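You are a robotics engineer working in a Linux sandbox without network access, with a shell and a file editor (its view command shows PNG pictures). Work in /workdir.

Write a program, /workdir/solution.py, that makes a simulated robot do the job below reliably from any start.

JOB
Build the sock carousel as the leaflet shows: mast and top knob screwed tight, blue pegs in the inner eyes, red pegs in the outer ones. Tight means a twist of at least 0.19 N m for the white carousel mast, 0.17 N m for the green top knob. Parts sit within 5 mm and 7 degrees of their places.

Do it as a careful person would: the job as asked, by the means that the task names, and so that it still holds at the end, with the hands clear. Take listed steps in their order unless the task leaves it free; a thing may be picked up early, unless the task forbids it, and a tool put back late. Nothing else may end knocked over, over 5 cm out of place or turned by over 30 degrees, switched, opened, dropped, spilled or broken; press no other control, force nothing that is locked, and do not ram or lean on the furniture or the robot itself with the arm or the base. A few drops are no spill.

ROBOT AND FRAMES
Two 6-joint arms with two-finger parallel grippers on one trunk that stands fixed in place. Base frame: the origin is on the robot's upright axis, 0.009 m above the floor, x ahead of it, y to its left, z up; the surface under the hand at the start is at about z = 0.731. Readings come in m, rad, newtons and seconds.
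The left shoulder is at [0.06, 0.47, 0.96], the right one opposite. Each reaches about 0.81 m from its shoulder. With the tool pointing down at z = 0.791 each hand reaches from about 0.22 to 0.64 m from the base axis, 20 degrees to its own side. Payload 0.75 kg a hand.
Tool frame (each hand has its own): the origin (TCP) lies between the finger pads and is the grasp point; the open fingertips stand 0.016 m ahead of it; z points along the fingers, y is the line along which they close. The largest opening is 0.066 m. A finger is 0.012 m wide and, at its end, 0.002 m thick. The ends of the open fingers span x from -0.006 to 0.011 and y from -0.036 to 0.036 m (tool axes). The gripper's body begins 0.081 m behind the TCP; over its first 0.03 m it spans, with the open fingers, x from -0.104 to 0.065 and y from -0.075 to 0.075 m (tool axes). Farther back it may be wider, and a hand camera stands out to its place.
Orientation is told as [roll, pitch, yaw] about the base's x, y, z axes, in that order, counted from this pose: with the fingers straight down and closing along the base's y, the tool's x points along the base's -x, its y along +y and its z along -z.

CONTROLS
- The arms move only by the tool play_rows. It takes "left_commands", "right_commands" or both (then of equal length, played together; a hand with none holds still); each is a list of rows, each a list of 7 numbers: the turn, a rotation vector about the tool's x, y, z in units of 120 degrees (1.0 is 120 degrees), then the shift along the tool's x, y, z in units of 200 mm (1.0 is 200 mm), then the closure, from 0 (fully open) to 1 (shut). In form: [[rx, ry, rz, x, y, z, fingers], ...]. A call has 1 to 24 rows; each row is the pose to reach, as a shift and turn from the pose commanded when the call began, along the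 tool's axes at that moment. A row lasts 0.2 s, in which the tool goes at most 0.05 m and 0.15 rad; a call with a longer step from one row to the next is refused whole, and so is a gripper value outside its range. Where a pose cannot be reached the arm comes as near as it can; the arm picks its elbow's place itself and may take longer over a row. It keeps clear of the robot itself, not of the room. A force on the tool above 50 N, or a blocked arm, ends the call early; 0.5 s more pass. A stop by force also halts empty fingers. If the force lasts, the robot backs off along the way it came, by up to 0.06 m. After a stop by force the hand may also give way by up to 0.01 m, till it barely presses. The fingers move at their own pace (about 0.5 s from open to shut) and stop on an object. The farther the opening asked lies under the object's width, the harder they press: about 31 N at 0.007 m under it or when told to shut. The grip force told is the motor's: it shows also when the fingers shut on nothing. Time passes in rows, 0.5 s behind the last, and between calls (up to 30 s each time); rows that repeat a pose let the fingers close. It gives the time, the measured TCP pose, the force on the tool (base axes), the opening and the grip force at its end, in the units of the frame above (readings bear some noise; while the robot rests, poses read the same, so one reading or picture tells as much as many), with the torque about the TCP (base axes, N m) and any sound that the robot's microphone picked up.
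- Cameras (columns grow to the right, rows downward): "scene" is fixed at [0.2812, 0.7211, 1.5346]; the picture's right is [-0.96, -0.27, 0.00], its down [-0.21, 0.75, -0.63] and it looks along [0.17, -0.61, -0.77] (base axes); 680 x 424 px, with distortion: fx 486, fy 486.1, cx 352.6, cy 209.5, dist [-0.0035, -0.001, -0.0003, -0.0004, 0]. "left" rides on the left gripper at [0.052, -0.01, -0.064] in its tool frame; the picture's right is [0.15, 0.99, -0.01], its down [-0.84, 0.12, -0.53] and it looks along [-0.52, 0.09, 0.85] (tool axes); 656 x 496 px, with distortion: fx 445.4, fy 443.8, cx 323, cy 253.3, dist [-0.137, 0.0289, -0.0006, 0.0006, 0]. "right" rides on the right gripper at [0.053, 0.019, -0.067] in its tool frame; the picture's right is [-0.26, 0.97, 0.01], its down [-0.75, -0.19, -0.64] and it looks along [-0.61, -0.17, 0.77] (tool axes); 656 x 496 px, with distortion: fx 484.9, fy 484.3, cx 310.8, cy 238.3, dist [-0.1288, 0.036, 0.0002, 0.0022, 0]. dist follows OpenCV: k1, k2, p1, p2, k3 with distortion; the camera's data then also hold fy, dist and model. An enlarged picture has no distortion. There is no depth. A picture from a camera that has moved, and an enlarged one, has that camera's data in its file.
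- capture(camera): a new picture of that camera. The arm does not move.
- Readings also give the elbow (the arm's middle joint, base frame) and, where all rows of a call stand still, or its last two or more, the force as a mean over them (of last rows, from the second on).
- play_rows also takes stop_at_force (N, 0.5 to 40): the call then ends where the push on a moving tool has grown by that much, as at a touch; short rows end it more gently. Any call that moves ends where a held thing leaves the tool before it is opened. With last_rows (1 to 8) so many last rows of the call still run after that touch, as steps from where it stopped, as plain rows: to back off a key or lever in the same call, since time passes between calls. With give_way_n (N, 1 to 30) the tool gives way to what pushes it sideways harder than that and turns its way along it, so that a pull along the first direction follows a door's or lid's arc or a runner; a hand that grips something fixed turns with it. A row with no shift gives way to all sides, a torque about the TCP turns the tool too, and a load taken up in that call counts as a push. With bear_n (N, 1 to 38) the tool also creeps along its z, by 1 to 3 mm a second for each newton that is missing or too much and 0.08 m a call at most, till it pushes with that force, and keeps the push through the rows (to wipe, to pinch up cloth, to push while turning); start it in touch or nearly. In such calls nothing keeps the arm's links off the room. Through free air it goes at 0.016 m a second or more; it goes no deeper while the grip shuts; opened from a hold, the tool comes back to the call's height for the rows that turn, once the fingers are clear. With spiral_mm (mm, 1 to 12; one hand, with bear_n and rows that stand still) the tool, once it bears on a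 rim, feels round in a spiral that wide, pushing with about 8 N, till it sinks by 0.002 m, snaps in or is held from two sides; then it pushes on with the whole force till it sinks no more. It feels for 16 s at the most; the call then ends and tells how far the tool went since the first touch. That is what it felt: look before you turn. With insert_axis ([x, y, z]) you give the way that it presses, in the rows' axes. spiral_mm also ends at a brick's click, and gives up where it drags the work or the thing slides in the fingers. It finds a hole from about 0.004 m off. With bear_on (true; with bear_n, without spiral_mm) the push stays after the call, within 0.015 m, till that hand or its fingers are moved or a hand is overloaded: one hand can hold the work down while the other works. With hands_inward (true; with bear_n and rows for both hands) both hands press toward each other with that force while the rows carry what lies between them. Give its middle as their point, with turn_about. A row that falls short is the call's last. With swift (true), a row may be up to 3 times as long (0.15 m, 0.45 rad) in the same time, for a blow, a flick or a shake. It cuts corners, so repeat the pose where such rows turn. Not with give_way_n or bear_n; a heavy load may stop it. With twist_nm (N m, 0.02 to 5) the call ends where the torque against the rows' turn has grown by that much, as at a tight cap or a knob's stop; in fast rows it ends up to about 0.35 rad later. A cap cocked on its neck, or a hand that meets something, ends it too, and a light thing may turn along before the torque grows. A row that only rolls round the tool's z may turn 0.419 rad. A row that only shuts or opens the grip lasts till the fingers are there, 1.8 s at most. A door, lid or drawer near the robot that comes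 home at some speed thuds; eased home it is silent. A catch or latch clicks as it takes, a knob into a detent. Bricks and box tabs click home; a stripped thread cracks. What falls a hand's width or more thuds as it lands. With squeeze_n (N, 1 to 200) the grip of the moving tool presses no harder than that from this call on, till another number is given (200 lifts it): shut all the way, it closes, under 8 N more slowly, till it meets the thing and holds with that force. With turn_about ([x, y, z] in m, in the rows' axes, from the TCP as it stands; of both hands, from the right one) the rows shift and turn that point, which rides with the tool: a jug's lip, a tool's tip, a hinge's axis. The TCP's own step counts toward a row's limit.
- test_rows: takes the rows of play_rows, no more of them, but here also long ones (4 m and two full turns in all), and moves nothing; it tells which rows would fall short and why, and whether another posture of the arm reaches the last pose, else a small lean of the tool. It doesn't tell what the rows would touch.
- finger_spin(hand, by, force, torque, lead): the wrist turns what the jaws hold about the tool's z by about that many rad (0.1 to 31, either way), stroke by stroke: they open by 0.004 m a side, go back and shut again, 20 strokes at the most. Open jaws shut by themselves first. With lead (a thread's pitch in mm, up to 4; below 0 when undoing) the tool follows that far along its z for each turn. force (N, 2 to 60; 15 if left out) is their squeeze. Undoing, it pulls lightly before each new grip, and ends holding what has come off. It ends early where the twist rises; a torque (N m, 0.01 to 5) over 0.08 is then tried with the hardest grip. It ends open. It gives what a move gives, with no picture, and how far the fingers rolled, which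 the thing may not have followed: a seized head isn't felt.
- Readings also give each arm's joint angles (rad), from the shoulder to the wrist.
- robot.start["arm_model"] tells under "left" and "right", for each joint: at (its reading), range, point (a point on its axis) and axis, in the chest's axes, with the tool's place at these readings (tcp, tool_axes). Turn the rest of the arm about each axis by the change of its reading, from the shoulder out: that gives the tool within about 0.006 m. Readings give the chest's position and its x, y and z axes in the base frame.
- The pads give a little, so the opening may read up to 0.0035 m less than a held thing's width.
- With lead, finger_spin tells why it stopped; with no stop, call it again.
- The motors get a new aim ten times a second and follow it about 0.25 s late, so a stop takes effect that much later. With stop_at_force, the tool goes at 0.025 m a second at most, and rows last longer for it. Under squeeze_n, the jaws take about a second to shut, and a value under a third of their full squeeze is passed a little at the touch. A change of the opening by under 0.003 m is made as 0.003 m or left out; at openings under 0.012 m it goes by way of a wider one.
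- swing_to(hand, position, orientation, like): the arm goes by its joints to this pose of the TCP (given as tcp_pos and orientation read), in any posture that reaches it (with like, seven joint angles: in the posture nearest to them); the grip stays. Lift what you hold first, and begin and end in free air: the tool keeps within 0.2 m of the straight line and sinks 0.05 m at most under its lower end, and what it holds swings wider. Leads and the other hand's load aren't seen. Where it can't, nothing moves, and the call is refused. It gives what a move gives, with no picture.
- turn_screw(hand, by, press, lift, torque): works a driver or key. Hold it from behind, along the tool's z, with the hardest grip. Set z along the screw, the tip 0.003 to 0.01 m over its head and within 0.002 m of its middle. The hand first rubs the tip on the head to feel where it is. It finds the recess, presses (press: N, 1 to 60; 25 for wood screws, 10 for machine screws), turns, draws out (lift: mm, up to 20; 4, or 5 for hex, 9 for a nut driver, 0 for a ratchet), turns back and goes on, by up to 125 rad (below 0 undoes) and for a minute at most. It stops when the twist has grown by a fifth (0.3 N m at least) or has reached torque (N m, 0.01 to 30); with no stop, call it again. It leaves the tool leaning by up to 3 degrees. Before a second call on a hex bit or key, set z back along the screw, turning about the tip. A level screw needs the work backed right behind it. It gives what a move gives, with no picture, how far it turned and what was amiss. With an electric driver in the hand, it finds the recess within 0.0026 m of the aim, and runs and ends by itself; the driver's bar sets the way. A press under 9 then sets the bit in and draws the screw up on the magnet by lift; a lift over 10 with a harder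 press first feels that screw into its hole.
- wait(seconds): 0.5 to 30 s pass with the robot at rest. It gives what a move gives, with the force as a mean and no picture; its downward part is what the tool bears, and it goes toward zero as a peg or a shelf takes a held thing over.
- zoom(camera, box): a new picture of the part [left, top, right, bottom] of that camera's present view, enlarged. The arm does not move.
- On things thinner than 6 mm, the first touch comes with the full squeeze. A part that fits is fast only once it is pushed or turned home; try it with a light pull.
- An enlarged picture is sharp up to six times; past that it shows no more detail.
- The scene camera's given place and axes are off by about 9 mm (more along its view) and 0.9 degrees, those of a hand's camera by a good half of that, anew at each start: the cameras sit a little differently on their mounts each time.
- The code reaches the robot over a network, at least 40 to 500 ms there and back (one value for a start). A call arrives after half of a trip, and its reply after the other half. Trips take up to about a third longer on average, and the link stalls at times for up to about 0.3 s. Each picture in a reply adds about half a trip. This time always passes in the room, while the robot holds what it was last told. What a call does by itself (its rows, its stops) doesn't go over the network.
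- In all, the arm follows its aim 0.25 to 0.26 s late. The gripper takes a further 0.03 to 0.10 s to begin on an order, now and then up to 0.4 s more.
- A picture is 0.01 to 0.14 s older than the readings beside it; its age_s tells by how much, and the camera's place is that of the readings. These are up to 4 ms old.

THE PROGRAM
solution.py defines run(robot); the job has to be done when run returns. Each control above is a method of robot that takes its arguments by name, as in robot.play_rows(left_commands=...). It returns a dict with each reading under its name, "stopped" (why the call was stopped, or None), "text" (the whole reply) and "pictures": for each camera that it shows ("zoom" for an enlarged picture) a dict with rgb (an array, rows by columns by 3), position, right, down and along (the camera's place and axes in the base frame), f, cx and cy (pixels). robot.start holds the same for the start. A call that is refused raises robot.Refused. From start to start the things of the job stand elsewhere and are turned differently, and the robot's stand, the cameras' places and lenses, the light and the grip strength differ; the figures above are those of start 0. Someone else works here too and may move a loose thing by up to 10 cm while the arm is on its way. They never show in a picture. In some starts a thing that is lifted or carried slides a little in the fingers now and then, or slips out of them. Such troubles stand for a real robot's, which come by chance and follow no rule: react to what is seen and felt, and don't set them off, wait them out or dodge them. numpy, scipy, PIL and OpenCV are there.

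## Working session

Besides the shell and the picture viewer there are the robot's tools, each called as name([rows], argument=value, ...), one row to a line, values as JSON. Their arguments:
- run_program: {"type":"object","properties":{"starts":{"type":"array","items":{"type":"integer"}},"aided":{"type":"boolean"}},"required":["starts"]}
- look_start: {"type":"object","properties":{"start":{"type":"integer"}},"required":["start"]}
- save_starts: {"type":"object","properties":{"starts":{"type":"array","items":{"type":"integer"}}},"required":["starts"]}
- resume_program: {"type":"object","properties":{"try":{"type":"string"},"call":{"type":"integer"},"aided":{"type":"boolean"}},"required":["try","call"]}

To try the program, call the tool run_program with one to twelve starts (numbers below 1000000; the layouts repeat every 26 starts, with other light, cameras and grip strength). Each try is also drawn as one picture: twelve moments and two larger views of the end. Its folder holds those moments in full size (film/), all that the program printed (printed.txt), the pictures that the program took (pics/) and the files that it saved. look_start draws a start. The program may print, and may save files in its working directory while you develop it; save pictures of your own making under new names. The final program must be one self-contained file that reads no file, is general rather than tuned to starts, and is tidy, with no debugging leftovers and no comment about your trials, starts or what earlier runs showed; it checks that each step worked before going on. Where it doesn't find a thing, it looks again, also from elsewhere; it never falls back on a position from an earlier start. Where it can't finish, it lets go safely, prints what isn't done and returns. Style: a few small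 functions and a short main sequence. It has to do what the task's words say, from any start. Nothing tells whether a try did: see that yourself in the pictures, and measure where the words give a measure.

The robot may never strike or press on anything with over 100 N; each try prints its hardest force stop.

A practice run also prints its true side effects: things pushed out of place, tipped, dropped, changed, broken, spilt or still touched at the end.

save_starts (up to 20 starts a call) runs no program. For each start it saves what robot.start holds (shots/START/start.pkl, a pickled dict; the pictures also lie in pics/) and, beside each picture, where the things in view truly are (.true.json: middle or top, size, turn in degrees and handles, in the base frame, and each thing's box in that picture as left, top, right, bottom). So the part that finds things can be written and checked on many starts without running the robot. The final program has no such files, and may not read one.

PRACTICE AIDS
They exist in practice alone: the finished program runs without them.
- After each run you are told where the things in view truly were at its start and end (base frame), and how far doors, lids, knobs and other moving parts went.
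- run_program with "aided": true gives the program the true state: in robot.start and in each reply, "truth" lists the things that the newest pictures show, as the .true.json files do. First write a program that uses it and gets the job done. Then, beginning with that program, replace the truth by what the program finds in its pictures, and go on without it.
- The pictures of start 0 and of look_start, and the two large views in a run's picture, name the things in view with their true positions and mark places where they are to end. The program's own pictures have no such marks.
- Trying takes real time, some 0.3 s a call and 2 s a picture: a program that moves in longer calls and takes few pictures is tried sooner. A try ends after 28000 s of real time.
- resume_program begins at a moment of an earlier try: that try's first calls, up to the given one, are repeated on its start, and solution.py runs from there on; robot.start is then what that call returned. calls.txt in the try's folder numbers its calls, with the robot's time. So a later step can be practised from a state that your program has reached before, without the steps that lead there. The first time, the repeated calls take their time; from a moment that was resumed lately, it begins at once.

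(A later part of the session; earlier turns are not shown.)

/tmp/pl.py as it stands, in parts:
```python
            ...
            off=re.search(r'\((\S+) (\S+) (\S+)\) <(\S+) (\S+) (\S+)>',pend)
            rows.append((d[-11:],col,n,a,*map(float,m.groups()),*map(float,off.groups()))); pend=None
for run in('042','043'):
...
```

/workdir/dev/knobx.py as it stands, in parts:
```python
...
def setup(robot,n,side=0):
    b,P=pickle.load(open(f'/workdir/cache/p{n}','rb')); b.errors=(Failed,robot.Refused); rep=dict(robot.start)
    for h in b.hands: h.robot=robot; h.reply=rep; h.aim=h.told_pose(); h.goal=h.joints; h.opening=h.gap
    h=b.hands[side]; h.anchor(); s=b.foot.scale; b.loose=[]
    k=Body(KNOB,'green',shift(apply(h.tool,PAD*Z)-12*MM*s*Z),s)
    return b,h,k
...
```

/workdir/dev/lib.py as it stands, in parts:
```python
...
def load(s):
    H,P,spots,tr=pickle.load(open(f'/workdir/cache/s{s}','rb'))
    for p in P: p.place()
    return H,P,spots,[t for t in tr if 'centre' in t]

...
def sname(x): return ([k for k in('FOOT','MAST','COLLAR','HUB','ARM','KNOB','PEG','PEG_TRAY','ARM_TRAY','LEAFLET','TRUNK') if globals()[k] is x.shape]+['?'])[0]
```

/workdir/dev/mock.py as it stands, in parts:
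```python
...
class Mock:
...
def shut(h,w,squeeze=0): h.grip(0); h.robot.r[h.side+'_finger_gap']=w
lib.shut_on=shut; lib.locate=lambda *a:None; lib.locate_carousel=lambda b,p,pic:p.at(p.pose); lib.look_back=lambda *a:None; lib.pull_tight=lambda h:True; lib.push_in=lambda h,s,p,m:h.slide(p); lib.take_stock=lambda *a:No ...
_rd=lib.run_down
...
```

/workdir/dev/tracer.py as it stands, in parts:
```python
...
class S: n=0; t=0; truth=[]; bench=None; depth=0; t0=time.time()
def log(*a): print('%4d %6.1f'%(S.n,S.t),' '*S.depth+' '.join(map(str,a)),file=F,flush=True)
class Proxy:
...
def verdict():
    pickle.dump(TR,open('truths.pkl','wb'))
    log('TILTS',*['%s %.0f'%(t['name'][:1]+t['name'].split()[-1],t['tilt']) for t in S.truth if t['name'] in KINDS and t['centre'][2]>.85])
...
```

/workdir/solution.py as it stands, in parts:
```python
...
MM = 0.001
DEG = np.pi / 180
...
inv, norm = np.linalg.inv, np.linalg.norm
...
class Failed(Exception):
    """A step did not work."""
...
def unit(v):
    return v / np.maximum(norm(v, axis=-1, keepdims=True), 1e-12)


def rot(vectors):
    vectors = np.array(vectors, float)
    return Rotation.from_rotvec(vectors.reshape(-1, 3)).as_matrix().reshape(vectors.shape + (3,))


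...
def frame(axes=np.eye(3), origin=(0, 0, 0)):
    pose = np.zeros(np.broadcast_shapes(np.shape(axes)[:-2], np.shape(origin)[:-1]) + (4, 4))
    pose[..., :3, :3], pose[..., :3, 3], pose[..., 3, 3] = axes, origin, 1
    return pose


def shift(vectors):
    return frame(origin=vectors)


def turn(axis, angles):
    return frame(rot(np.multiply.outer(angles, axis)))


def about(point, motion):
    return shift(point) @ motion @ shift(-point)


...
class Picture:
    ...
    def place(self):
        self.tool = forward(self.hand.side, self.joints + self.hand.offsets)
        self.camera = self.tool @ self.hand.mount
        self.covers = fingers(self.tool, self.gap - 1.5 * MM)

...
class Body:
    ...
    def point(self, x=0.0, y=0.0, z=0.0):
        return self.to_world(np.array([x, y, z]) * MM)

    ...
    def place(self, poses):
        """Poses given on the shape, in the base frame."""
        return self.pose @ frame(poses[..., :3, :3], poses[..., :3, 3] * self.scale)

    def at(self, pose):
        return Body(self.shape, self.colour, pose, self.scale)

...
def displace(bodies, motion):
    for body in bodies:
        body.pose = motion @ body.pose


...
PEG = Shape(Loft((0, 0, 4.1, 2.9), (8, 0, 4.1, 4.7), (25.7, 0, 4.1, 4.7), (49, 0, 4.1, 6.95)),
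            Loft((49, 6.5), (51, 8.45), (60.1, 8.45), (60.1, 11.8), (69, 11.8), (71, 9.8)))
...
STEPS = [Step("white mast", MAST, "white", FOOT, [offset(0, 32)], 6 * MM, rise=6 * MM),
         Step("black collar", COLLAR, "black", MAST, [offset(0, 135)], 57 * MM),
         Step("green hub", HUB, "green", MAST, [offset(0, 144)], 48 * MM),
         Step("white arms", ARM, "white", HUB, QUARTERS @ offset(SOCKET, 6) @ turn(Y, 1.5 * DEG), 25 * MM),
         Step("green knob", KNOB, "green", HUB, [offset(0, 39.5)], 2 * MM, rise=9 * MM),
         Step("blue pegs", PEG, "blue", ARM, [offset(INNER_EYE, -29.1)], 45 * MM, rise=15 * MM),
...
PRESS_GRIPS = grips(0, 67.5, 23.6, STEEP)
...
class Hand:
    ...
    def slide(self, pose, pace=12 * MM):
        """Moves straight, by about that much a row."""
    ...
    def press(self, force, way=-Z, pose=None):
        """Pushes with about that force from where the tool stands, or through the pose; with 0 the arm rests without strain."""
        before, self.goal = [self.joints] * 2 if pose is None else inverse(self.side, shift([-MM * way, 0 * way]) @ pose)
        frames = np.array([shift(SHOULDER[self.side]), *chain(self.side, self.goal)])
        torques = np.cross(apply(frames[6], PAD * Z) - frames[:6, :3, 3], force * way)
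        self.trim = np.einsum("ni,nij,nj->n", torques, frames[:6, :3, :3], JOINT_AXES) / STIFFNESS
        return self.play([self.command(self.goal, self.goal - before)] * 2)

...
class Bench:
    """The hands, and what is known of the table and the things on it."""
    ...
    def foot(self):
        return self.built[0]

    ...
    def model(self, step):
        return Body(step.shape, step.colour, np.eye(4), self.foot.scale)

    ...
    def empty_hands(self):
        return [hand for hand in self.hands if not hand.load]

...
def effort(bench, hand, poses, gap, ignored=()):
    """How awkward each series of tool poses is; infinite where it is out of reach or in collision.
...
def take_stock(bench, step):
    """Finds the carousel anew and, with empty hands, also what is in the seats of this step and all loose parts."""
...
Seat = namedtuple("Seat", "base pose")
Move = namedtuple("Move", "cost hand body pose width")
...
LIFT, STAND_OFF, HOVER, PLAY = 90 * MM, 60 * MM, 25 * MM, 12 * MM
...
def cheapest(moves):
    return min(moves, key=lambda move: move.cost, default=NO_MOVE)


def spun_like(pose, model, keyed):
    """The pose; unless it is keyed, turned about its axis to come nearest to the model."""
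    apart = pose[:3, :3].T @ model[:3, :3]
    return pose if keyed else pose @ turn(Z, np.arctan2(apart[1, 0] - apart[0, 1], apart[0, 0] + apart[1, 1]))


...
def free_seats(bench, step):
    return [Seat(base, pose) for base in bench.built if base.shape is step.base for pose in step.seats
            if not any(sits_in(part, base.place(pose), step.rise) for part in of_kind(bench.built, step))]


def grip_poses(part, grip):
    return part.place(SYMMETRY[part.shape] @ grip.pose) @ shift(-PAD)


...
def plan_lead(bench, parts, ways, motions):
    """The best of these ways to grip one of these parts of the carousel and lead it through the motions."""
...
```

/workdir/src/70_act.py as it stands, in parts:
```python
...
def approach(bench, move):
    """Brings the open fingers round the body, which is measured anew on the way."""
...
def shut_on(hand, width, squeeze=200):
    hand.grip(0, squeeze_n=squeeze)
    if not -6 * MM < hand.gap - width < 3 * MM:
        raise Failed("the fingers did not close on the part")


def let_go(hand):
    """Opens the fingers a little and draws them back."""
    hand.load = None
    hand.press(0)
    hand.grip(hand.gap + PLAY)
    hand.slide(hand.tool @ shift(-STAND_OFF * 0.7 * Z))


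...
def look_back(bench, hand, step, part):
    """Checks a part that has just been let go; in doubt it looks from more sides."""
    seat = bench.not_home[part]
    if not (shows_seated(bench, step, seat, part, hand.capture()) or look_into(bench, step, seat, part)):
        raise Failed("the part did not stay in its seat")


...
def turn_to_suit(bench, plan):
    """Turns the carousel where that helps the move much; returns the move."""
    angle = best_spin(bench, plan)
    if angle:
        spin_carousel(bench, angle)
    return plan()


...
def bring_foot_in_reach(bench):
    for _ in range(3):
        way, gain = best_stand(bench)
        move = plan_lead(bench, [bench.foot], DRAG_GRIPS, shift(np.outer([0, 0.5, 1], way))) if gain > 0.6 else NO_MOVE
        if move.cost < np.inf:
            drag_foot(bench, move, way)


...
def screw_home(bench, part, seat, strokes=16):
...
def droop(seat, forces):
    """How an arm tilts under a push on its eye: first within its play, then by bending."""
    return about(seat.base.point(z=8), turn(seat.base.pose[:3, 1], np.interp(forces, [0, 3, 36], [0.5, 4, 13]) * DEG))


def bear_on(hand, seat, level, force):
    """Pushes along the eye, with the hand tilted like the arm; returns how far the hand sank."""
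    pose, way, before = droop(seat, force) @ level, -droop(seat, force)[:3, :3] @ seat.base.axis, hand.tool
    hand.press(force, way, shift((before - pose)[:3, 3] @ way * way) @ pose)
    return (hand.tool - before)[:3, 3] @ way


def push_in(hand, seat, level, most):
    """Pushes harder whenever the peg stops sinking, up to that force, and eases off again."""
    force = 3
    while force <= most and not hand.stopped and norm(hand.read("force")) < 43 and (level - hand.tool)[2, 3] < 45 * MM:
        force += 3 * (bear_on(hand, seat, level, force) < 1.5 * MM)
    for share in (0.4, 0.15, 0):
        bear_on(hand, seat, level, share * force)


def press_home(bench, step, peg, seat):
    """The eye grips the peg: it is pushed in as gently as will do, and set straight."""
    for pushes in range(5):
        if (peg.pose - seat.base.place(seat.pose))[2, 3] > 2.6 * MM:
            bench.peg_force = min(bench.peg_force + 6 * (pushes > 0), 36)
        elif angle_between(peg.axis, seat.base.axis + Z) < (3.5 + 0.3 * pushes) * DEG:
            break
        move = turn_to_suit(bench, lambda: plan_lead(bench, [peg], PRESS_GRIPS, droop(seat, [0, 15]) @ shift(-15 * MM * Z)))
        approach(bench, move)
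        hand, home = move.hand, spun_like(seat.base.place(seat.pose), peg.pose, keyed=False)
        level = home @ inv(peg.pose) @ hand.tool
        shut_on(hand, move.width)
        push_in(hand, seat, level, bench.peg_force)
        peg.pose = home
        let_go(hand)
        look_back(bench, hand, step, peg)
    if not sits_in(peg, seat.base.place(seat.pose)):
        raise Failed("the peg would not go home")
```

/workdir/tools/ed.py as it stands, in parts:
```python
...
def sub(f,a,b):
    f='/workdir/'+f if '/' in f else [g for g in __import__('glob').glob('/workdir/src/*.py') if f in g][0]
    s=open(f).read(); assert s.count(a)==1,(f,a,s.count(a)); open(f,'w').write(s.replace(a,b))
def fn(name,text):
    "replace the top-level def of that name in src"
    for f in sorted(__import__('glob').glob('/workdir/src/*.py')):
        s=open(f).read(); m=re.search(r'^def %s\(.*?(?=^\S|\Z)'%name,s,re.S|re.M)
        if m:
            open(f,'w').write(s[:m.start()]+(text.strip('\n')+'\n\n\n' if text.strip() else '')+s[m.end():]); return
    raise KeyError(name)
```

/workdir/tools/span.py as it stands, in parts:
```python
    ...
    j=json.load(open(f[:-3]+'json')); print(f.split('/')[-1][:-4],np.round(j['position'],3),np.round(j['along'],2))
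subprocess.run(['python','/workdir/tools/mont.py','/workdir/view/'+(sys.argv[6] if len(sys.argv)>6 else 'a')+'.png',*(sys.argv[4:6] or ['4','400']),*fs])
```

```bash
cd /workdir; sed -i 's/\*map(float,off.groups())/*(map(float,off.groups()) if off else [0.]*6)/' /tmp/pl.py; python /tmp/pl.py
```

```text
042 angle 0 n 14 tilt mean 1.1 max 2.0 rel mean [-0.12  0.19  1.51] sd [0.25 0.18 1.47] hand off [0. 0. 0. 0. 0. 0.] [0. 0. 0. 0. 0. 0.]
042 angle 30 n 14 tilt mean 1.7 max 4.0 rel mean [0.11 0.15 1.31] sd [0.18 0.18 0.32] hand off [0. 0. 0. 0. 0. 0.] [0. 0. 0. 0. 0. 0.]
042 angle 50 n 22 tilt mean 2.4 max 9.8 rel mean [0.04 0.15 1.81] sd [0.34 0.18 1.93] hand off [0. 0. 0. 0. 0. 0.] [0. 0. 0. 0. 0. 0.]
042 angle 70 n 13 tilt mean 2.9 max 9.3 rel mean [0.25 0.2  1.11] sd [0.22 0.12 0.67] hand off [0. 0. 0. 0. 0. 0.] [0. 0. 0. 0. 0. 0.]
043 angle 0 n 30 tilt mean 3.3 max 8.6 rel mean [0.11 0.2  0.97] sd [0.22 0.16 0.57] hand off [ 1.83 -0.26 -8.74  0.02  0.23 -0.12] [1.16 1.55 4.11 0.3  0.21 0.31]
043 angle 30 n 100 tilt mean 3.8 max 8.7 rel mean [0.16 0.07 0.97] sd [0.2  0.18 0.65] hand off [  2.85   1.41 -13.23   0.14   0.22  -0.04] [ 1.09  2.27 10.82  0.58  0.39  0.28]
043 angle 50 n 95 tilt mean 3.1 max 8.4 rel mean [0.08 0.08 1.17] sd [0.24 0.16 1.09] hand off [  2.57  -0.03 -14.36  -0.05   0.28   0.03] [1.17 2.47 6.58 0.45 0.34 0.34]
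043 angle 70 n 25 tilt mean 1.7 max 5.8 rel mean [0.01 0.12 0.91] sd [0.16 0.18 0.37] hand off [  2.47  -0.92 -14.4   -0.2    0.23   0.1 ] [0.86 1.47 5.38 0.23 0.22 0.34]
043_start27 b 1 [46.12  0.3   0.8   5.4   8.7   3.3   2.4  -5.6   0.4  -0.   -0.  ]
043_start27 b 2 [61.13 -0.    0.2   1.1   1.5   2.    2.5  -5.8   0.2  -0.1  -0.3 ]
043_start27 b 1 [66.27 -0.8   0.1   9.2   8.4   1.2  -1.7  -0.5  -0.    0.4   0.1 ]
043_start27 b 2 [61.15 -0.    0.3   5.7   7.2  -0.5  -2.1  -3.7  -0.3   0.4   0.3 ]
043_start27 b 3 [60.9 -0.6  0.1  3.1  7.5 -1.6 -0.8 -6.3  0.   0.5  0.5]
043_start27 b 4 [77.02 -0.2   0.    1.7   4.3   0.1  -3.9  -3.6  -0.3   0.   -0.1 ]
043_start27 b 5 [66.35  0.1   0.3   1.9   4.5   0.1  -1.6  -5.2  -0.2   0.2   0.2 ]
043_start27 r 1 [10.87  0.2   0.4   1.    5.6   1.5  -0.5  -6.4  -0.5   0.1   0.3 ]
043_start27 r 2 [59.41  0.4   0.4   1.4   1.6   2.   -0.9  -7.6  -0.    0.    0.1 ]
043_start59 b 2 [65.77  0.2  -0.2   1.7   0.7   2.   -0.9  -4.1  -0.1   0.3   0.1 ]
043_start59 b 1 [35.79  0.    0.5   1.    4.    2.4  -1.9  -5.8  -0.2  -0.1   0.1 ]
043_start59 r 1 [ 26.9   0.1   0.1   0.7   4.2   2.8   1.9 -13.    0.3  -0.1   0.3]
043_start60 b 1 [18.22 -0.2   0.    1.8   6.6   1.1  -0.2  -4.2   0.3  -0.   -0.  ]
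043_start60 b 2 [41.3 -0.2 -0.   1.5  3.9  1.9 -0.5 -4.   0.3  0.1  0.3]
043_start60 r 1 [ 48.71   0.3    0.    -0.     5.1    2.6    1.4  -13.3    0.1    0.1    0.2 ]
043_start60 r 2 [ 43.25   0.3   -0.2    0.5    3.2    2.1    1.   -13.8   -0.2    0.2   -0.3 ]
043_start60 r 1 [ 47.66  -0.     0.2    1.2    3.7    2.1    1.1  -14.4    0.     0.7   -0.2 ]
043_start60 r 1 [ 43.59   0.2   -0.1    0.9    3.7    1.9   -1.1  -13.8   -0.4    0.4    0.2 ]
043_start60 r 1 [ 53.01   0.4    0.1   -0.2    7.7    2.2    2.8  -10.6    0.1    0.6    0.4 ]
043_start60 r 2 [ 49.74   0.4    0.2    1.     3.7    2.5    2.5  -15.3    0.3    0.     0.3 ]
043_start60 r 1 [ 48.43   0.1    0.1    1.     3.8    2.1    0.   -15.5   -0.1   -0.    -0.1 ]
043_start60 r 1 [42.42 -0.2  -0.3   1.6   3.6   2.8   3.2  -7.4   0.7   0.6  -0.3 ]
043_start60 r 2 [ 49.05   0.1    0.3    0.6    2.6    3.3    0.5  -13.9    0.2    0.3   -0.1 ]
043_start60 r 1 [ 52.18   0.3    0.2    1.6    5.9    2.8    0.5  -12.9   -0.3   -0.     0.1 ]
043_start60 r 2 [53.42  0.4   0.2   0.8   2.9   1.7   2.1  -6.9   0.2   0.3   0.  ]
043_start60 r 1 [ 47.79   0.1   -0.3    2.     4.6    2.     1.7  -14.7    0.6    0.4   -0.1 ]
043_start60 r 2 [ 41.71  -0.1    0.     0.9    2.9    2.9    0.8  -13.8    0.2    0.4   -0.4 ]
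043_start60 r 1 [ 43.71   0.5    0.3    0.8    5.2    2.3    1.4  -14.6   -0.4   -0.     0.4 ]
043_start60 r 2 [ 50.29   0.4    0.2    0.9    4.4    2.2    0.3  -15.3   -0.    -0.1    0.1 ]
043_start60 r 3 [ 48.54   0.5    0.1    0.7    4.9    2.     0.7  -14.1   -0.2   -0.2    0.1 ]
043_start60 r 4 [ 46.85   0.5    0.3    1.     5.4    2.8   -1.1  -14.3   -0.6   -0.2    0.2 ]
043_start60 r 5 [ 47.23   0.4    0.1    0.4    4.1    2.7    0.1  -14.1   -0.3   -0.1    0.1 ]
043_start60 r 2 [ 36.31   0.3    0.3    1.5    8.     3.3    3.1  -13.7    0.2    0.4   -0.4 ]
043_start60 r 3 [21.27  0.1   0.3   0.    1.1   1.6   0.1  -7.3   0.3   0.5  -0.5 ]
043_start60 r 1 [ 50.33   0.4   -0.1    1.2    5.7    3.1    0.3  -14.9   -0.3   -0.1    0.3 ]
043_start60 r 2 [ 72.41   0.2   -0.     1.1    5.8    2.6    0.9  -14.1   -0.4   -0.2    0.3 ]
043_start60 r 3 [52.23  0.1   0.    0.7   1.4   1.1  -0.5  -6.7  -0.2  -0.1  -0.1 ]
043_start60 r 1 [ 37.28  -0.1    0.     1.     3.7    2.2    0.3  -14.9    0.3    0.5   -0.2 ]
043_start60 r 1 [ 42.53  -0.3   -0.1    1.5    3.7    1.8    0.   -13.7    0.3    0.4   -0.4 ]
043_start60 r 2 [ 17.28   0.6    0.2    2.1    6.6    3.2    1.1  -14.     0.4    0.3   -0.4 ]
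043_start60 r 3 [ 10.15   0.1    0.4    0.7    3.     2.6    0.9  -14.     0.2    0.6   -0.3 ]
043_start60 r 1 [ 43.44   0.4   -0.1    1.     4.6    2.2    1.3  -14.4   -0.1    0.     0.2 ]
043_start60 r 2 [ 43.74   0.4    0.     1.3    5.     3.6   -0.1  -14.7   -0.4   -0.     0.5 ]
043_start60 r 3 [ 55.93   0.3   -0.1    0.7    5.2    2.4    0.4  -14.1    0.1   -0.1    0.2 ]
043_start60 r 4 [ 40.99   0.2   -0.1    0.8    5.6    2.5    1.2  -15.2   -0.2   -0.     0.5 ]
043_start60 r 5 [ 41.9   0.3   0.    1.5   5.7   2.1   0.8 -14.8  -0.4  -0.2   0.3]
043_start60 r 1 [ 39.61   0.4    0.2    2.1    8.3    4.     0.8  -14.7    0.5    0.4   -0.2 ]
043_start60 r 2 [31.62  0.3   0.2   0.3   1.8   1.2   0.8  -6.1   0.3   0.3  -0.8 ]
043_start60 r 1 [ 61.57  -0.1   -0.1    1.     3.8    2.6   -1.8  -19.8   -0.5    0.3   -0.3 ]
043_start60 r 2 [ 59.58  -0.1   -0.1    1.1    4.6    3.8   -2.   -22.4   -0.4    0.4   -0.6 ]
043_start60 r 3 [ 58.82  -0.1   -0.     1.1    3.1    3.4   -2.6  -22.7   -0.5    0.3   -0.2 ]
043_start60 r 4 [ 51.36  -0.2   -0.     0.8    3.     2.2   -1.2  -20.    -0.8    0.3   -0.1 ]
043_start60 r 1 [ 52.84  -0.     0.2    1.5    4.5    1.5    0.2  -12.1   -0.3   -0.     0.2 ]
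043_start60 r 2 [ 49.43   0.     0.1    0.6    5.5    1.6    1.2  -13.7   -0.1    0.3   -0.1 ]
043_start60 r 3 [ 50.11   0.4    0.2    1.2    6.3    2.     0.7  -14.     0.     0.1    0.1 ]
043_start60 r 4 [ 54.63   0.3    0.1    1.2    5.8    2.1    0.2  -14.9   -0.2   -0.2    0.  ]
043_start60 r 5 [ 49.87   0.3    0.1    0.8    5.6    1.8    1.   -14.8   -0.2    0.     0.1 ]
043_start60 r 1 [ 40.13   0.1   -0.1    0.9    4.3    4.3    2.2  -19.6    0.6    0.2    0.1 ]
043_start60 r 2 [ 66.85   0.3    0.1    0.9    2.8    4.7    4.6  -24.6    0.7    0.5   -0.3 ]
043_start60 r 3 [ 34.35   0.3   -0.     1.2    6.6    3.9    4.   -17.7    0.3    0.4   -0.4 ]
043_start60 r 4 [ 7.26  0.2   0.2   0.6   1.1   0.3  -2.8  -6.6  -0.1   0.5  -0.5 ]
043_start60 r 1 [ 45.23   0.2    0.4    1.5    6.1    3.8    2.4  -19.7    0.6    0.5    0.4 ]
043_start60 r 2 [ 46.97   0.4    0.2    1.8    5.5    4.6    4.5  -21.9    0.6    0.5    0.1 ]
043_start60 r 3 [ 45.83   0.2    0.1    1.8    6.2    4.8    5.5  -20.1    0.5    0.6   -0.3 ]
043_start60 r 4 [ 50.53   0.1    0.4    0.9    3.6    4.5    3.8  -20.7    0.7    0.2   -0.3 ]
043_start60 r 5 [ 46.99   0.1    0.1    0.7    3.6    3.2    2.5  -18.5    0.4    0.5   -0.3 ]
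043_start60 r 1 [ 39.68   0.3    0.     0.7    4.1    3.8    3.8  -18.7    0.8    0.2   -0.1 ]
043_start60 r 2 [ 45.8   0.2   0.    1.    3.9   4.2   2.6 -20.8   0.7   0.2  -0.1]
043_start60 r 3 [ 42.23   0.1   -0.     0.7    3.8    3.5    3.5  -11.     1.1    0.5    0.3 ]
043_start60 r 4 [ 35.99   0.3    0.2    1.3    7.1    3.1    2.7  -17.2    0.4    0.3   -0.  ]
043_start60 r 5 [23.82  0.3   0.4  -0.4   1.2   1.6  -1.7  -6.9  -0.3   0.6  -0.8 ]
043_start60 r 1 [ 40.58   0.3    0.2    0.5    4.1    4.3    4.6  -18.6    0.7    0.4   -0.  ]
043_start60 r 2 [39.59  0.1   0.1   0.6   1.3   1.5  -0.2  -7.4   0.3   0.2  -0.1 ]
043_start60 r 2 [ 51.53  -0.1    0.1    1.     2.3    2.6   -2.2  -19.1   -0.4    0.5    0.  ]
043_start60 r 2 [ 53.29  -0.     0.3    1.4    4.6    2.1   -2.6  -20.5   -0.6    0.6   -0.1 ]
043_start60 r 3 [ 46.8   0.1  -0.1   0.7   4.2   3.2  -2.8 -19.1  -0.5   0.2   0.1]
043_start60 r 4 [ 51.17   0.    -0.1    1.1    4.3    3.8   -2.9  -19.9   -0.6    0.5    0.  ]
043_start60 r 5 [ 44.94  -0.2   -0.     0.6    2.9    3.2   -2.5  -18.2   -0.7    0.2    0.3 ]
043_start60 r 1 [ 67.51   0.2    0.6    1.8    5.9    4.3    3.5  -25.5    0.4    0.2    0.3 ]
043_start60 r 2 [ 54.87   0.2    0.3    1.1    4.     4.4    4.   -21.4    0.3    0.3   -0.1 ]
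043_start60 r 3 [ 61.06   0.4    0.3    1.5    5.     3.6    1.9  -22.8    0.5    0.6    0.4 ]
043_start60 r 4 [ 40.01   0.1   -0.1    1.7    4.4    3.5    1.1  -18.9    0.6    0.3    0.  ]
043_start60 r 5 [ 55.41  -0.1    0.1    1.3    4.1    3.8    3.1  -18.     0.6    0.8   -0.2 ]
043_start60 r 1 [ 46.29   0.4    0.2    0.9    4.3    2.6    0.7  -15.7   -0.4   -0.1    0.3 ]
043_start60 r 2 [ 51.72   0.5    0.2    0.7    4.5    1.8    1.6  -14.    -0.4   -0.3    0.4 ]
043_start60 r 3 [ 51.65   0.4    0.1    1.1    4.1    2.5    0.   -15.1   -0.4   -0.2   -0.  ]
043_start60 r 1 [46.63  0.1   0.2   0.7   5.3   0.6   0.7  -5.3   0.1   0.   -0.1 ]
043_start60 r 2 [ 47.61   0.3    0.1    1.     2.9    2.9    1.2  -16.5   -0.5   -0.2    0.2 ]
043_start60 r 1 [ 60.6   0.2   0.2   1.5   5.4   5.    2.2 -21.9   0.8   0.3   0.2]
043_start60 r 2 [ 39.97   0.4    0.2    0.7    3.8    3.4    1.8  -18.7    0.6    0.3   -0.  ]
043_start60 r 3 [ 31.08   0.5    0.1    1.9    7.8    3.     2.5  -19.4    0.6    0.4   -0.1 ]
043_start60 r 4 [ 6.17  0.3   0.2   0.7   4.4   0.9  -0.9  -7.6  -0.3   0.4  -0.5 ]
043_start60 r 5 [ 28.08   0.4    0.3    1.6    7.4    4.6    3.5  -18.3    0.5    0.2   -0.5 ]
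043_start60 r 1 [ 31.93   0.5    0.2    1.7    7.7    3.4    2.8  -19.7    0.8    0.6   -0.2 ]
043_start60 r 2 [31.3 -0.1  0.2  0.   0.   8.7 13.  81.6  4.2  3.2 -0.2]
043_start60 r 2 [ 47.92   0.1    0.1    1.     3.6    3.3   -2.   -23.5   -0.6    0.5   -0.2 ]
043_start60 r 3 [ 44.88   0.1   -0.1    1.     3.5    3.6   -2.9  -23.3   -0.6    0.4   -0.4 ]
043_start60 r 4 [ 73.35  -0.     0.2    1.1    2.1    3.5   -3.9  -20.5   -0.5    0.3   -0.2 ]
043_start60 r 1 [ 50.07   0.4    0.2    0.5    5.8    1.9    1.5  -12.6   -0.2   -0.1    0.  ]
043_start60 r 2 [ 52.37   0.4    0.2    1.6    6.5    2.8    1.2  -13.3   -0.    -0.2    0.6 ]
043_start60 r 3 [ 51.3   0.1   0.2   1.8   6.4   2.7   1.  -13.2  -0.2   0.1   0.3]
043_start60 r 4 [ 49.38   0.4    0.2    0.9    5.4    1.9    0.8  -14.4   -0.2   -0.1    0.1 ]
043_start60 r 5 [ 49.7   0.4   0.2   0.2   2.9   3.    1.3 -16.2  -0.1   0.1   0.2]
043_start60 r 1 [ 28.    0.4   0.2   1.5   8.6   3.3   2.4 -17.6   0.2   0.3  -0. ]
043_start60 r 2 [ 8.58  0.4   0.3   0.7   3.    0.6  -3.1  -7.1  -0.2   0.5  -0.4 ]
043_start60 r 1 [ 69.9   0.2  -0.1   1.3   3.7   3.7  -2.3 -25.7  -0.5   0.6  -0.3]
043_start60 r 2 [ 70.6   0.2   0.1   1.6   4.2   4.5  -3.  -23.9  -0.4   0.2  -0.2]
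043_start60 r 3 [ 39.03  -0.1    0.1    0.7    3.4    2.6   -2.5  -19.7   -0.7    0.5   -0.1 ]
043_start60 r 1 [ 48.06   0.3    0.     1.2    5.     4.1    2.7  -20.2    0.2    0.3   -0.1 ]
043_start60 r 2 [ 58.55   0.3    0.1    1.5    5.1    5.     2.9  -23.2    0.3    0.4    0.2 ]
043_start60 r 3 [ 39.69   0.1   -0.1    1.8    4.8    4.     2.9  -18.5    0.4    0.5   -0.  ]
043_start60 r 4 [ 52.71  -0.3   -0.1    1.7    5.1    3.6    4.7  -19.1    0.5    0.7   -0.3 ]
043_start60 r 5 [ 35.5   0.3   0.2   1.5   8.    3.8   2.8 -18.6   0.6   0.4   0. ]
043_start60 r 1 [ 44.33   0.3    0.2    1.7    3.8    2.8    0.7  -14.3   -0.2   -0.2    0.1 ]
043_start60 r 2 [ 49.34  -0.1    0.1    0.9    2.9    2.2   -2.3  -18.9   -0.6    0.3   -0.  ]
043_start60 r 1 [ 43.57   0.2    0.1    1.4    6.2    4.4    3.3  -21.5    0.4    0.3   -0.  ]
043_start60 r 2 [ 48.47   0.2    0.3    1.2    5.7    4.6    4.5  -19.8    0.4    0.4   -0.3 ]
043_start60 r 3 [50.76  0.    0.2   0.4   2.1   3.9   9.1  -8.2   2.    1.9  -0.3 ]
043_start60 r 1 [ 50.94   0.5    0.     1.7    5.6    4.7    2.6  -21.1    1.     0.5    0.2 ]
043_start60 r 2 [ 35.75  -0.1   -0.1    0.6    2.7    3.3    1.6  -17.6    0.7    0.3   -0.2 ]
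043_start60 r 1 [38.85  0.2   0.3   1.    4.5   2.4   1.3  -4.7  -0.3  -0.1   0.4 ]
043_start60 r 2 [ 47.86   0.3    0.2    1.2    3.5    3.1    1.5  -15.7   -0.2   -0.3    0.2 ]
043_start62 b 1 [ 0.78  0.1   0.1   1.6   3.6   2.6  -0.6  -3.4  -0.   -0.1  -0.2 ]
043_start62 r 1 [  2.37  -0.     0.3    2.4    8.4    3.2   -1.5  -11.     0.3    0.2   -0.4 ]
043_start62 r 2 [ 31.78  -0.1    0.3    1.3    2.3    3.3    0.1  -12.9    0.4    0.2   -0.2 ]
043_start63 r 1 [ 21.49   0.2    0.1    1.2    3.9    1.5    0.1  -12.2    0.1    0.3   -0.  ]
[[ 1.    0.23  0.16  0.28  0.05 -0.26]
 [ 0.23  1.   -0.03  0.12  0.13 -0.01]
 [ 0.16 -0.03  1.    0.36  0.35  0.32]
 [ 0.28  0.12  0.36  1.    0.76  0.2 ]
 [ 0.05  0.13  0.35  0.76  1.    0.52]
 [-0.26 -0.01  0.32  0.2   0.52  1.  ]]
```

```bash
cd /workdir; cmp solution.py /tmp/solution_v4.py && echo "solution = v4"; grep -n "KNOB: (17" src/70_act.py
python - <<'E'
import sys; sys.path.insert(0,'/workdir/tools')
from ed import *
fn('plan_lead','''def plan_lead(bench, parts, ways, motions, twist=0 * Z):
    """The best of these ways to grip one of these parts of the carousel and lead it through the motions.

    The fingers cannot twist a part about their own line, so that line is kept across the given twist.
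    """
    moves, motions = [], np.r_[motions, shift(40 * MM * Z) @ motions[-1:]]
    for hand, part, grip in itertools.product(bench.empty_hands(), parts, ways):
        poses, width = grip_poses(part, grip), grip.width * part.scale
        costs = effort(bench, hand, np.stack([poses @ shift(-STAND_OFF * Z), poses], 1), width + PLAY) + grip.cost
        costs += effort(bench, hand, motions @ poses[:, None], width + PLAY, bench.built) + 4 * (poses[:, :3, 1] @ unit(twist)) ** 2
        moves.append(Move(costs.min(), hand, part, poses[costs.argmin()], width))
    return cheapest(moves)
''')
fn('bear_on','''def bear_on(hand, seat, level, force, sense=1):
    """Pushes along the eye on the way down (1) or up (-1), with the hand tilted like the arm; returns how far it sank."""
    pose, way, before = droop(seat, force) @ level, -droop(seat, force)[:3, :3] @ seat.base.axis, hand.tool
    hand.press(sense * force, sense * way, shift((before - pose)[:3, 3] @ way * way) @ pose)
    return (hand.tool - before)[:3, 3] @ way
''')
sub('70_','''    for share in (0.4, 0.15, 0):
        bear_on(hand, seat, level, share * force)
''','''    for share in (0.5, 0.2, 0.05, 0):
        bear_on(hand, seat, level, share * force, sense=-1)
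''')
fn('press_home','''def press_home(bench, step, peg, seat):
    """The eye grips the peg: it is pushed in as gently as will do, and then set straight."""
    for tries in range(6):
        is_down, lean = (peg.pose - seat.base.place(seat.pose))[2, 3] < 2.6 * MM, np.cross(unit(seat.base.axis + Z), peg.axis)
        if is_down and norm(lean) < (3.5 + 0.2 * (tries + bench.setbacks)) * DEG:
            return
        twist = -lean * (is_down or tries > 0)
        move = turn_to_suit(bench, lambda: plan_lead(bench, [peg], PRESS_GRIPS, droop(seat, [0, 15]) @ shift(-15 * MM * Z), twist))
        approach(bench, move)
        hand, home = move.hand, spun_like(seat.base.place(seat.pose), peg.pose, keyed=False)
        level = home @ inv(peg.pose) @ hand.tool
        shut_on(hand, move.width)
        if is_down:
            hand.slide(about(peg.point(z=56), frame(rot(1.2 * twist))) @ hand.tool)
        else:
            bench.peg_force = min(bench.peg_force + 6 * (tries > 0), 36)
            push_in(hand, seat, level, bench.peg_force)
        peg.pose = home
        let_go(hand)
        look_back(bench, hand, step, peg)
    raise Failed("the peg would not go home")
''')
# the lean must follow the carousel when it is turned first
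sub('70_','''def press_home(bench, step, peg, seat):''','''def lean(peg, seat):
    return np.cross(unit(seat.base.axis + Z), peg.axis)


def plan_press(bench, peg, seat, to_right_it):
    return plan_lead(bench, [peg], PRESS_GRIPS, droop(seat, [0, 15]) @ shift(-15 * MM * Z), to_right_it * lean(peg, seat))


def press_home(bench, step, peg, seat):''')
sub('70_','''        is_down, lean = (peg.pose - seat.base.place(seat.pose))[2, 3] < 2.6 * MM, np.cross(unit(seat.base.axis + Z), peg.axis)
        if is_down and norm(lean) <''','''        is_down = (peg.pose - seat.base.place(seat.pose))[2, 3] < 2.6 * MM
        if is_down and norm(lean(peg, seat)) <''')
sub('70_','''        twist = -lean * (is_down or tries > 0)
        move = turn_to_suit(bench, lambda: plan_lead(bench, [peg], PRESS_GRIPS, droop(seat, [0, 15]) @ shift(-15 * MM * Z), twist))
''','''        move = turn_to_suit(bench, lambda: plan_press(bench, peg, seat, is_down or tries > 0))
''')
sub('70_','frame(rot(1.2 * twist))','turn(lean(peg, seat), -1.2)')
E
sed -i 's/lib.pull_tight=lambda h:True/lib.pull_tight=lambda h:1/' dev/mock.py
cat > dev/leanx.py <<'E'
"from 052_start221 call 557: finish the job traced; lean some pegs on purpose to test the straightening"
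import sys; sys.path[:0]=['/workdir/dev','/workdir/tools']
import tracer,lib,knobx; from lib import *; from tracer import log,S
def state(robot,n):
    b,h,k=knobx.setup(robot,n); b.loose=[x for x in pickle.load(open(f'/workdir/cache/p{n}','rb'))[0].loose if x.shape is PEG]
    displace(b.built,shift((k.point()-b.foot.point())*[1,1,0]))
    for st in STEPS[:5]:
        for seat in free_seats(b,st): b.built.append(b.model(st).at(seat.base.place(seat.pose)))
    return b,h
def true_tilt(p):
    o=[t for t in S.truth if 'peg' in t['name']]; a=[t for t in S.truth if t['name'].endswith('l arm')]; c=p.point(z=35.7)
    near=lambda o:min(o,key=lambda t:norm(t['centre']-c))['tilt'] if o else -1
    return near(o),near(a)
def run(robot):
    R=tracer.Proxy(robot); S.t=robot.start['t']; b,h=state(R,221)
    h.slide(shift(60*MM*Z)@h.tool); lib.take_stock(b,STEPS[5])
    knob=b.built[-1]; lib.screw_home(b,knob,Seat(knob,np.eye(4)),2)
    _lb=lib.look_back; _ph=lib.press_home; count=[0]
    def lb(b,h,st,p):
        _lb(b,h,st,p); s=b.not_home[p]
        o='z%.1f lean%s true %.1f arm %.1f'%((p.pose-s.base.place(s.pose))[2,3]*1000,(s.base.pose[:3,:3].T@lib.lean(p,s)/DEG)[:2].round(1),*true_tilt(p)); log('LEAN',o); print(o,end='; ')
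    lib.look_back=lb
    def ph(b,st,p,s):
        _ph(b,st,p,s); count[0]+=1; way={2:Y,4:X,6:-Y,7:unit(X+Y)}.get(count[0])
        if way is not None:
            v=s.base.pose[:3,:3]@way*10*DEG; m=lib.plan_lead(b,[p],PRESS_GRIPS,np.eye(4)[None],v); lib.approach(b,m); lib.shut_on(m.hand,m.width)
            M=about(p.point(z=56),frame(rot(v))); m.hand.slide(M@m.hand.tool); lib.let_go(m.hand); print('SPOIL',end=' '); lb(b,m.hand,st,p); _ph(b,st,p,s)
        print(p.colour)
    lib.press_home=ph
    Bench.__init__=lambda s,r:s.__dict__.update(b.__dict__); lib.get_bearings=lambda b:None; lib.raise_hands=lambda b:None; b.patience=3
    lib.run(R); tracer.verdict()
E
OMP_NUM_THREADS=1 timeout 300 python dev/mock.py 13; mkdir -p /tmp/x; cd /tmp/x; python - <<'E'
import sys; sys.path[:0]=['/workdir/dev']
import mock,lib; from lib import *
import knobx
R=mock.Mock(221); knobx.setup(R,221)
import leanx
b,h=leanx.state(R,221); print([sname(x) for x in b.built],len(b.loose))
displace(b.built,shift(np.r_[.329,.058,b.height]-b.foot.point())); displace(b.built,about(b.foot.point(),turn(Z,.3)))
for st in STEPS[5:]:
  for s in free_seats(b,st):
    p=b.model(st).at(s.base.place(s.pose)); b.built.append(p); p0=p.pose
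    for w in (X,Y):
        p.pose=about(p.point(z=56),frame(rot(s.base.pose[:3,:3]@w*.15)))@p0; m=lib.plan_press(b,p,s,np.True_)
        print(st.colour,m.hand.side,'%.1f'%m.cost,'%.2f'%abs(m.pose[:3,1]@unit(lib.lean(p,s))),end=' | '); q=about(p.point(z=56),turn(lib.lean(p,s),-1.))@p.pose; print('%.1f'%(norm(lib.lean(p.at(q),s))/DEG),end=' '); p.pose=p0
    print()
E
```

```text
solution = v4
242:SCREW_GRIPS = {MAST: (133, 34 * MM), KNOB: (17, 29 * MM)}
13 (560 629) [look 5] (494 588) m:R75/1.5 c:L10/2.0 h:R18/2.2 a:L-0/1.4 a:L0/1.5 a:L10/1.6 SPIN-45 a:L-0/1.5 k:L10/0.2 b:R10/0.1 b:R18/0.6 b:R37/0.9 b:R37/1.0 r:R10/0.1 r:R45/1.0 r:R60/1.5 SPIN90 r:R10/0.1 The carousel is built.
| sim 1700 calls 752 pics 242 cpu 36
['FOOT', 'MAST', 'COLLAR', 'HUB', 'ARM', 'ARM', 'ARM', 'ARM', 'KNOB'] 8
blue left 0.8 0.09 | 0.0 blue left 2.4 0.71 | 0.0 
blue left 0.2 0.09 | 0.0 blue left 2.2 0.71 | 0.0 
blue left 0.3 0.09 | 0.0 blue right 2.3 0.71 | 0.0 
blue right 0.2 0.09 | 0.0 blue right 2.2 0.71 | 0.0 
red left 1.0 0.34 | 0.0 red left 0.4 0.00 | 0.0 
red left 0.2 0.09 | 0.0 red left 0.2 0.00 | 0.0 
red left 0.3 0.09 | 0.0 red right 0.1 0.00 | 0.0 
red right 0.2 0.09 | 0.0 red right 0.1 0.00 | 0.0 
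```

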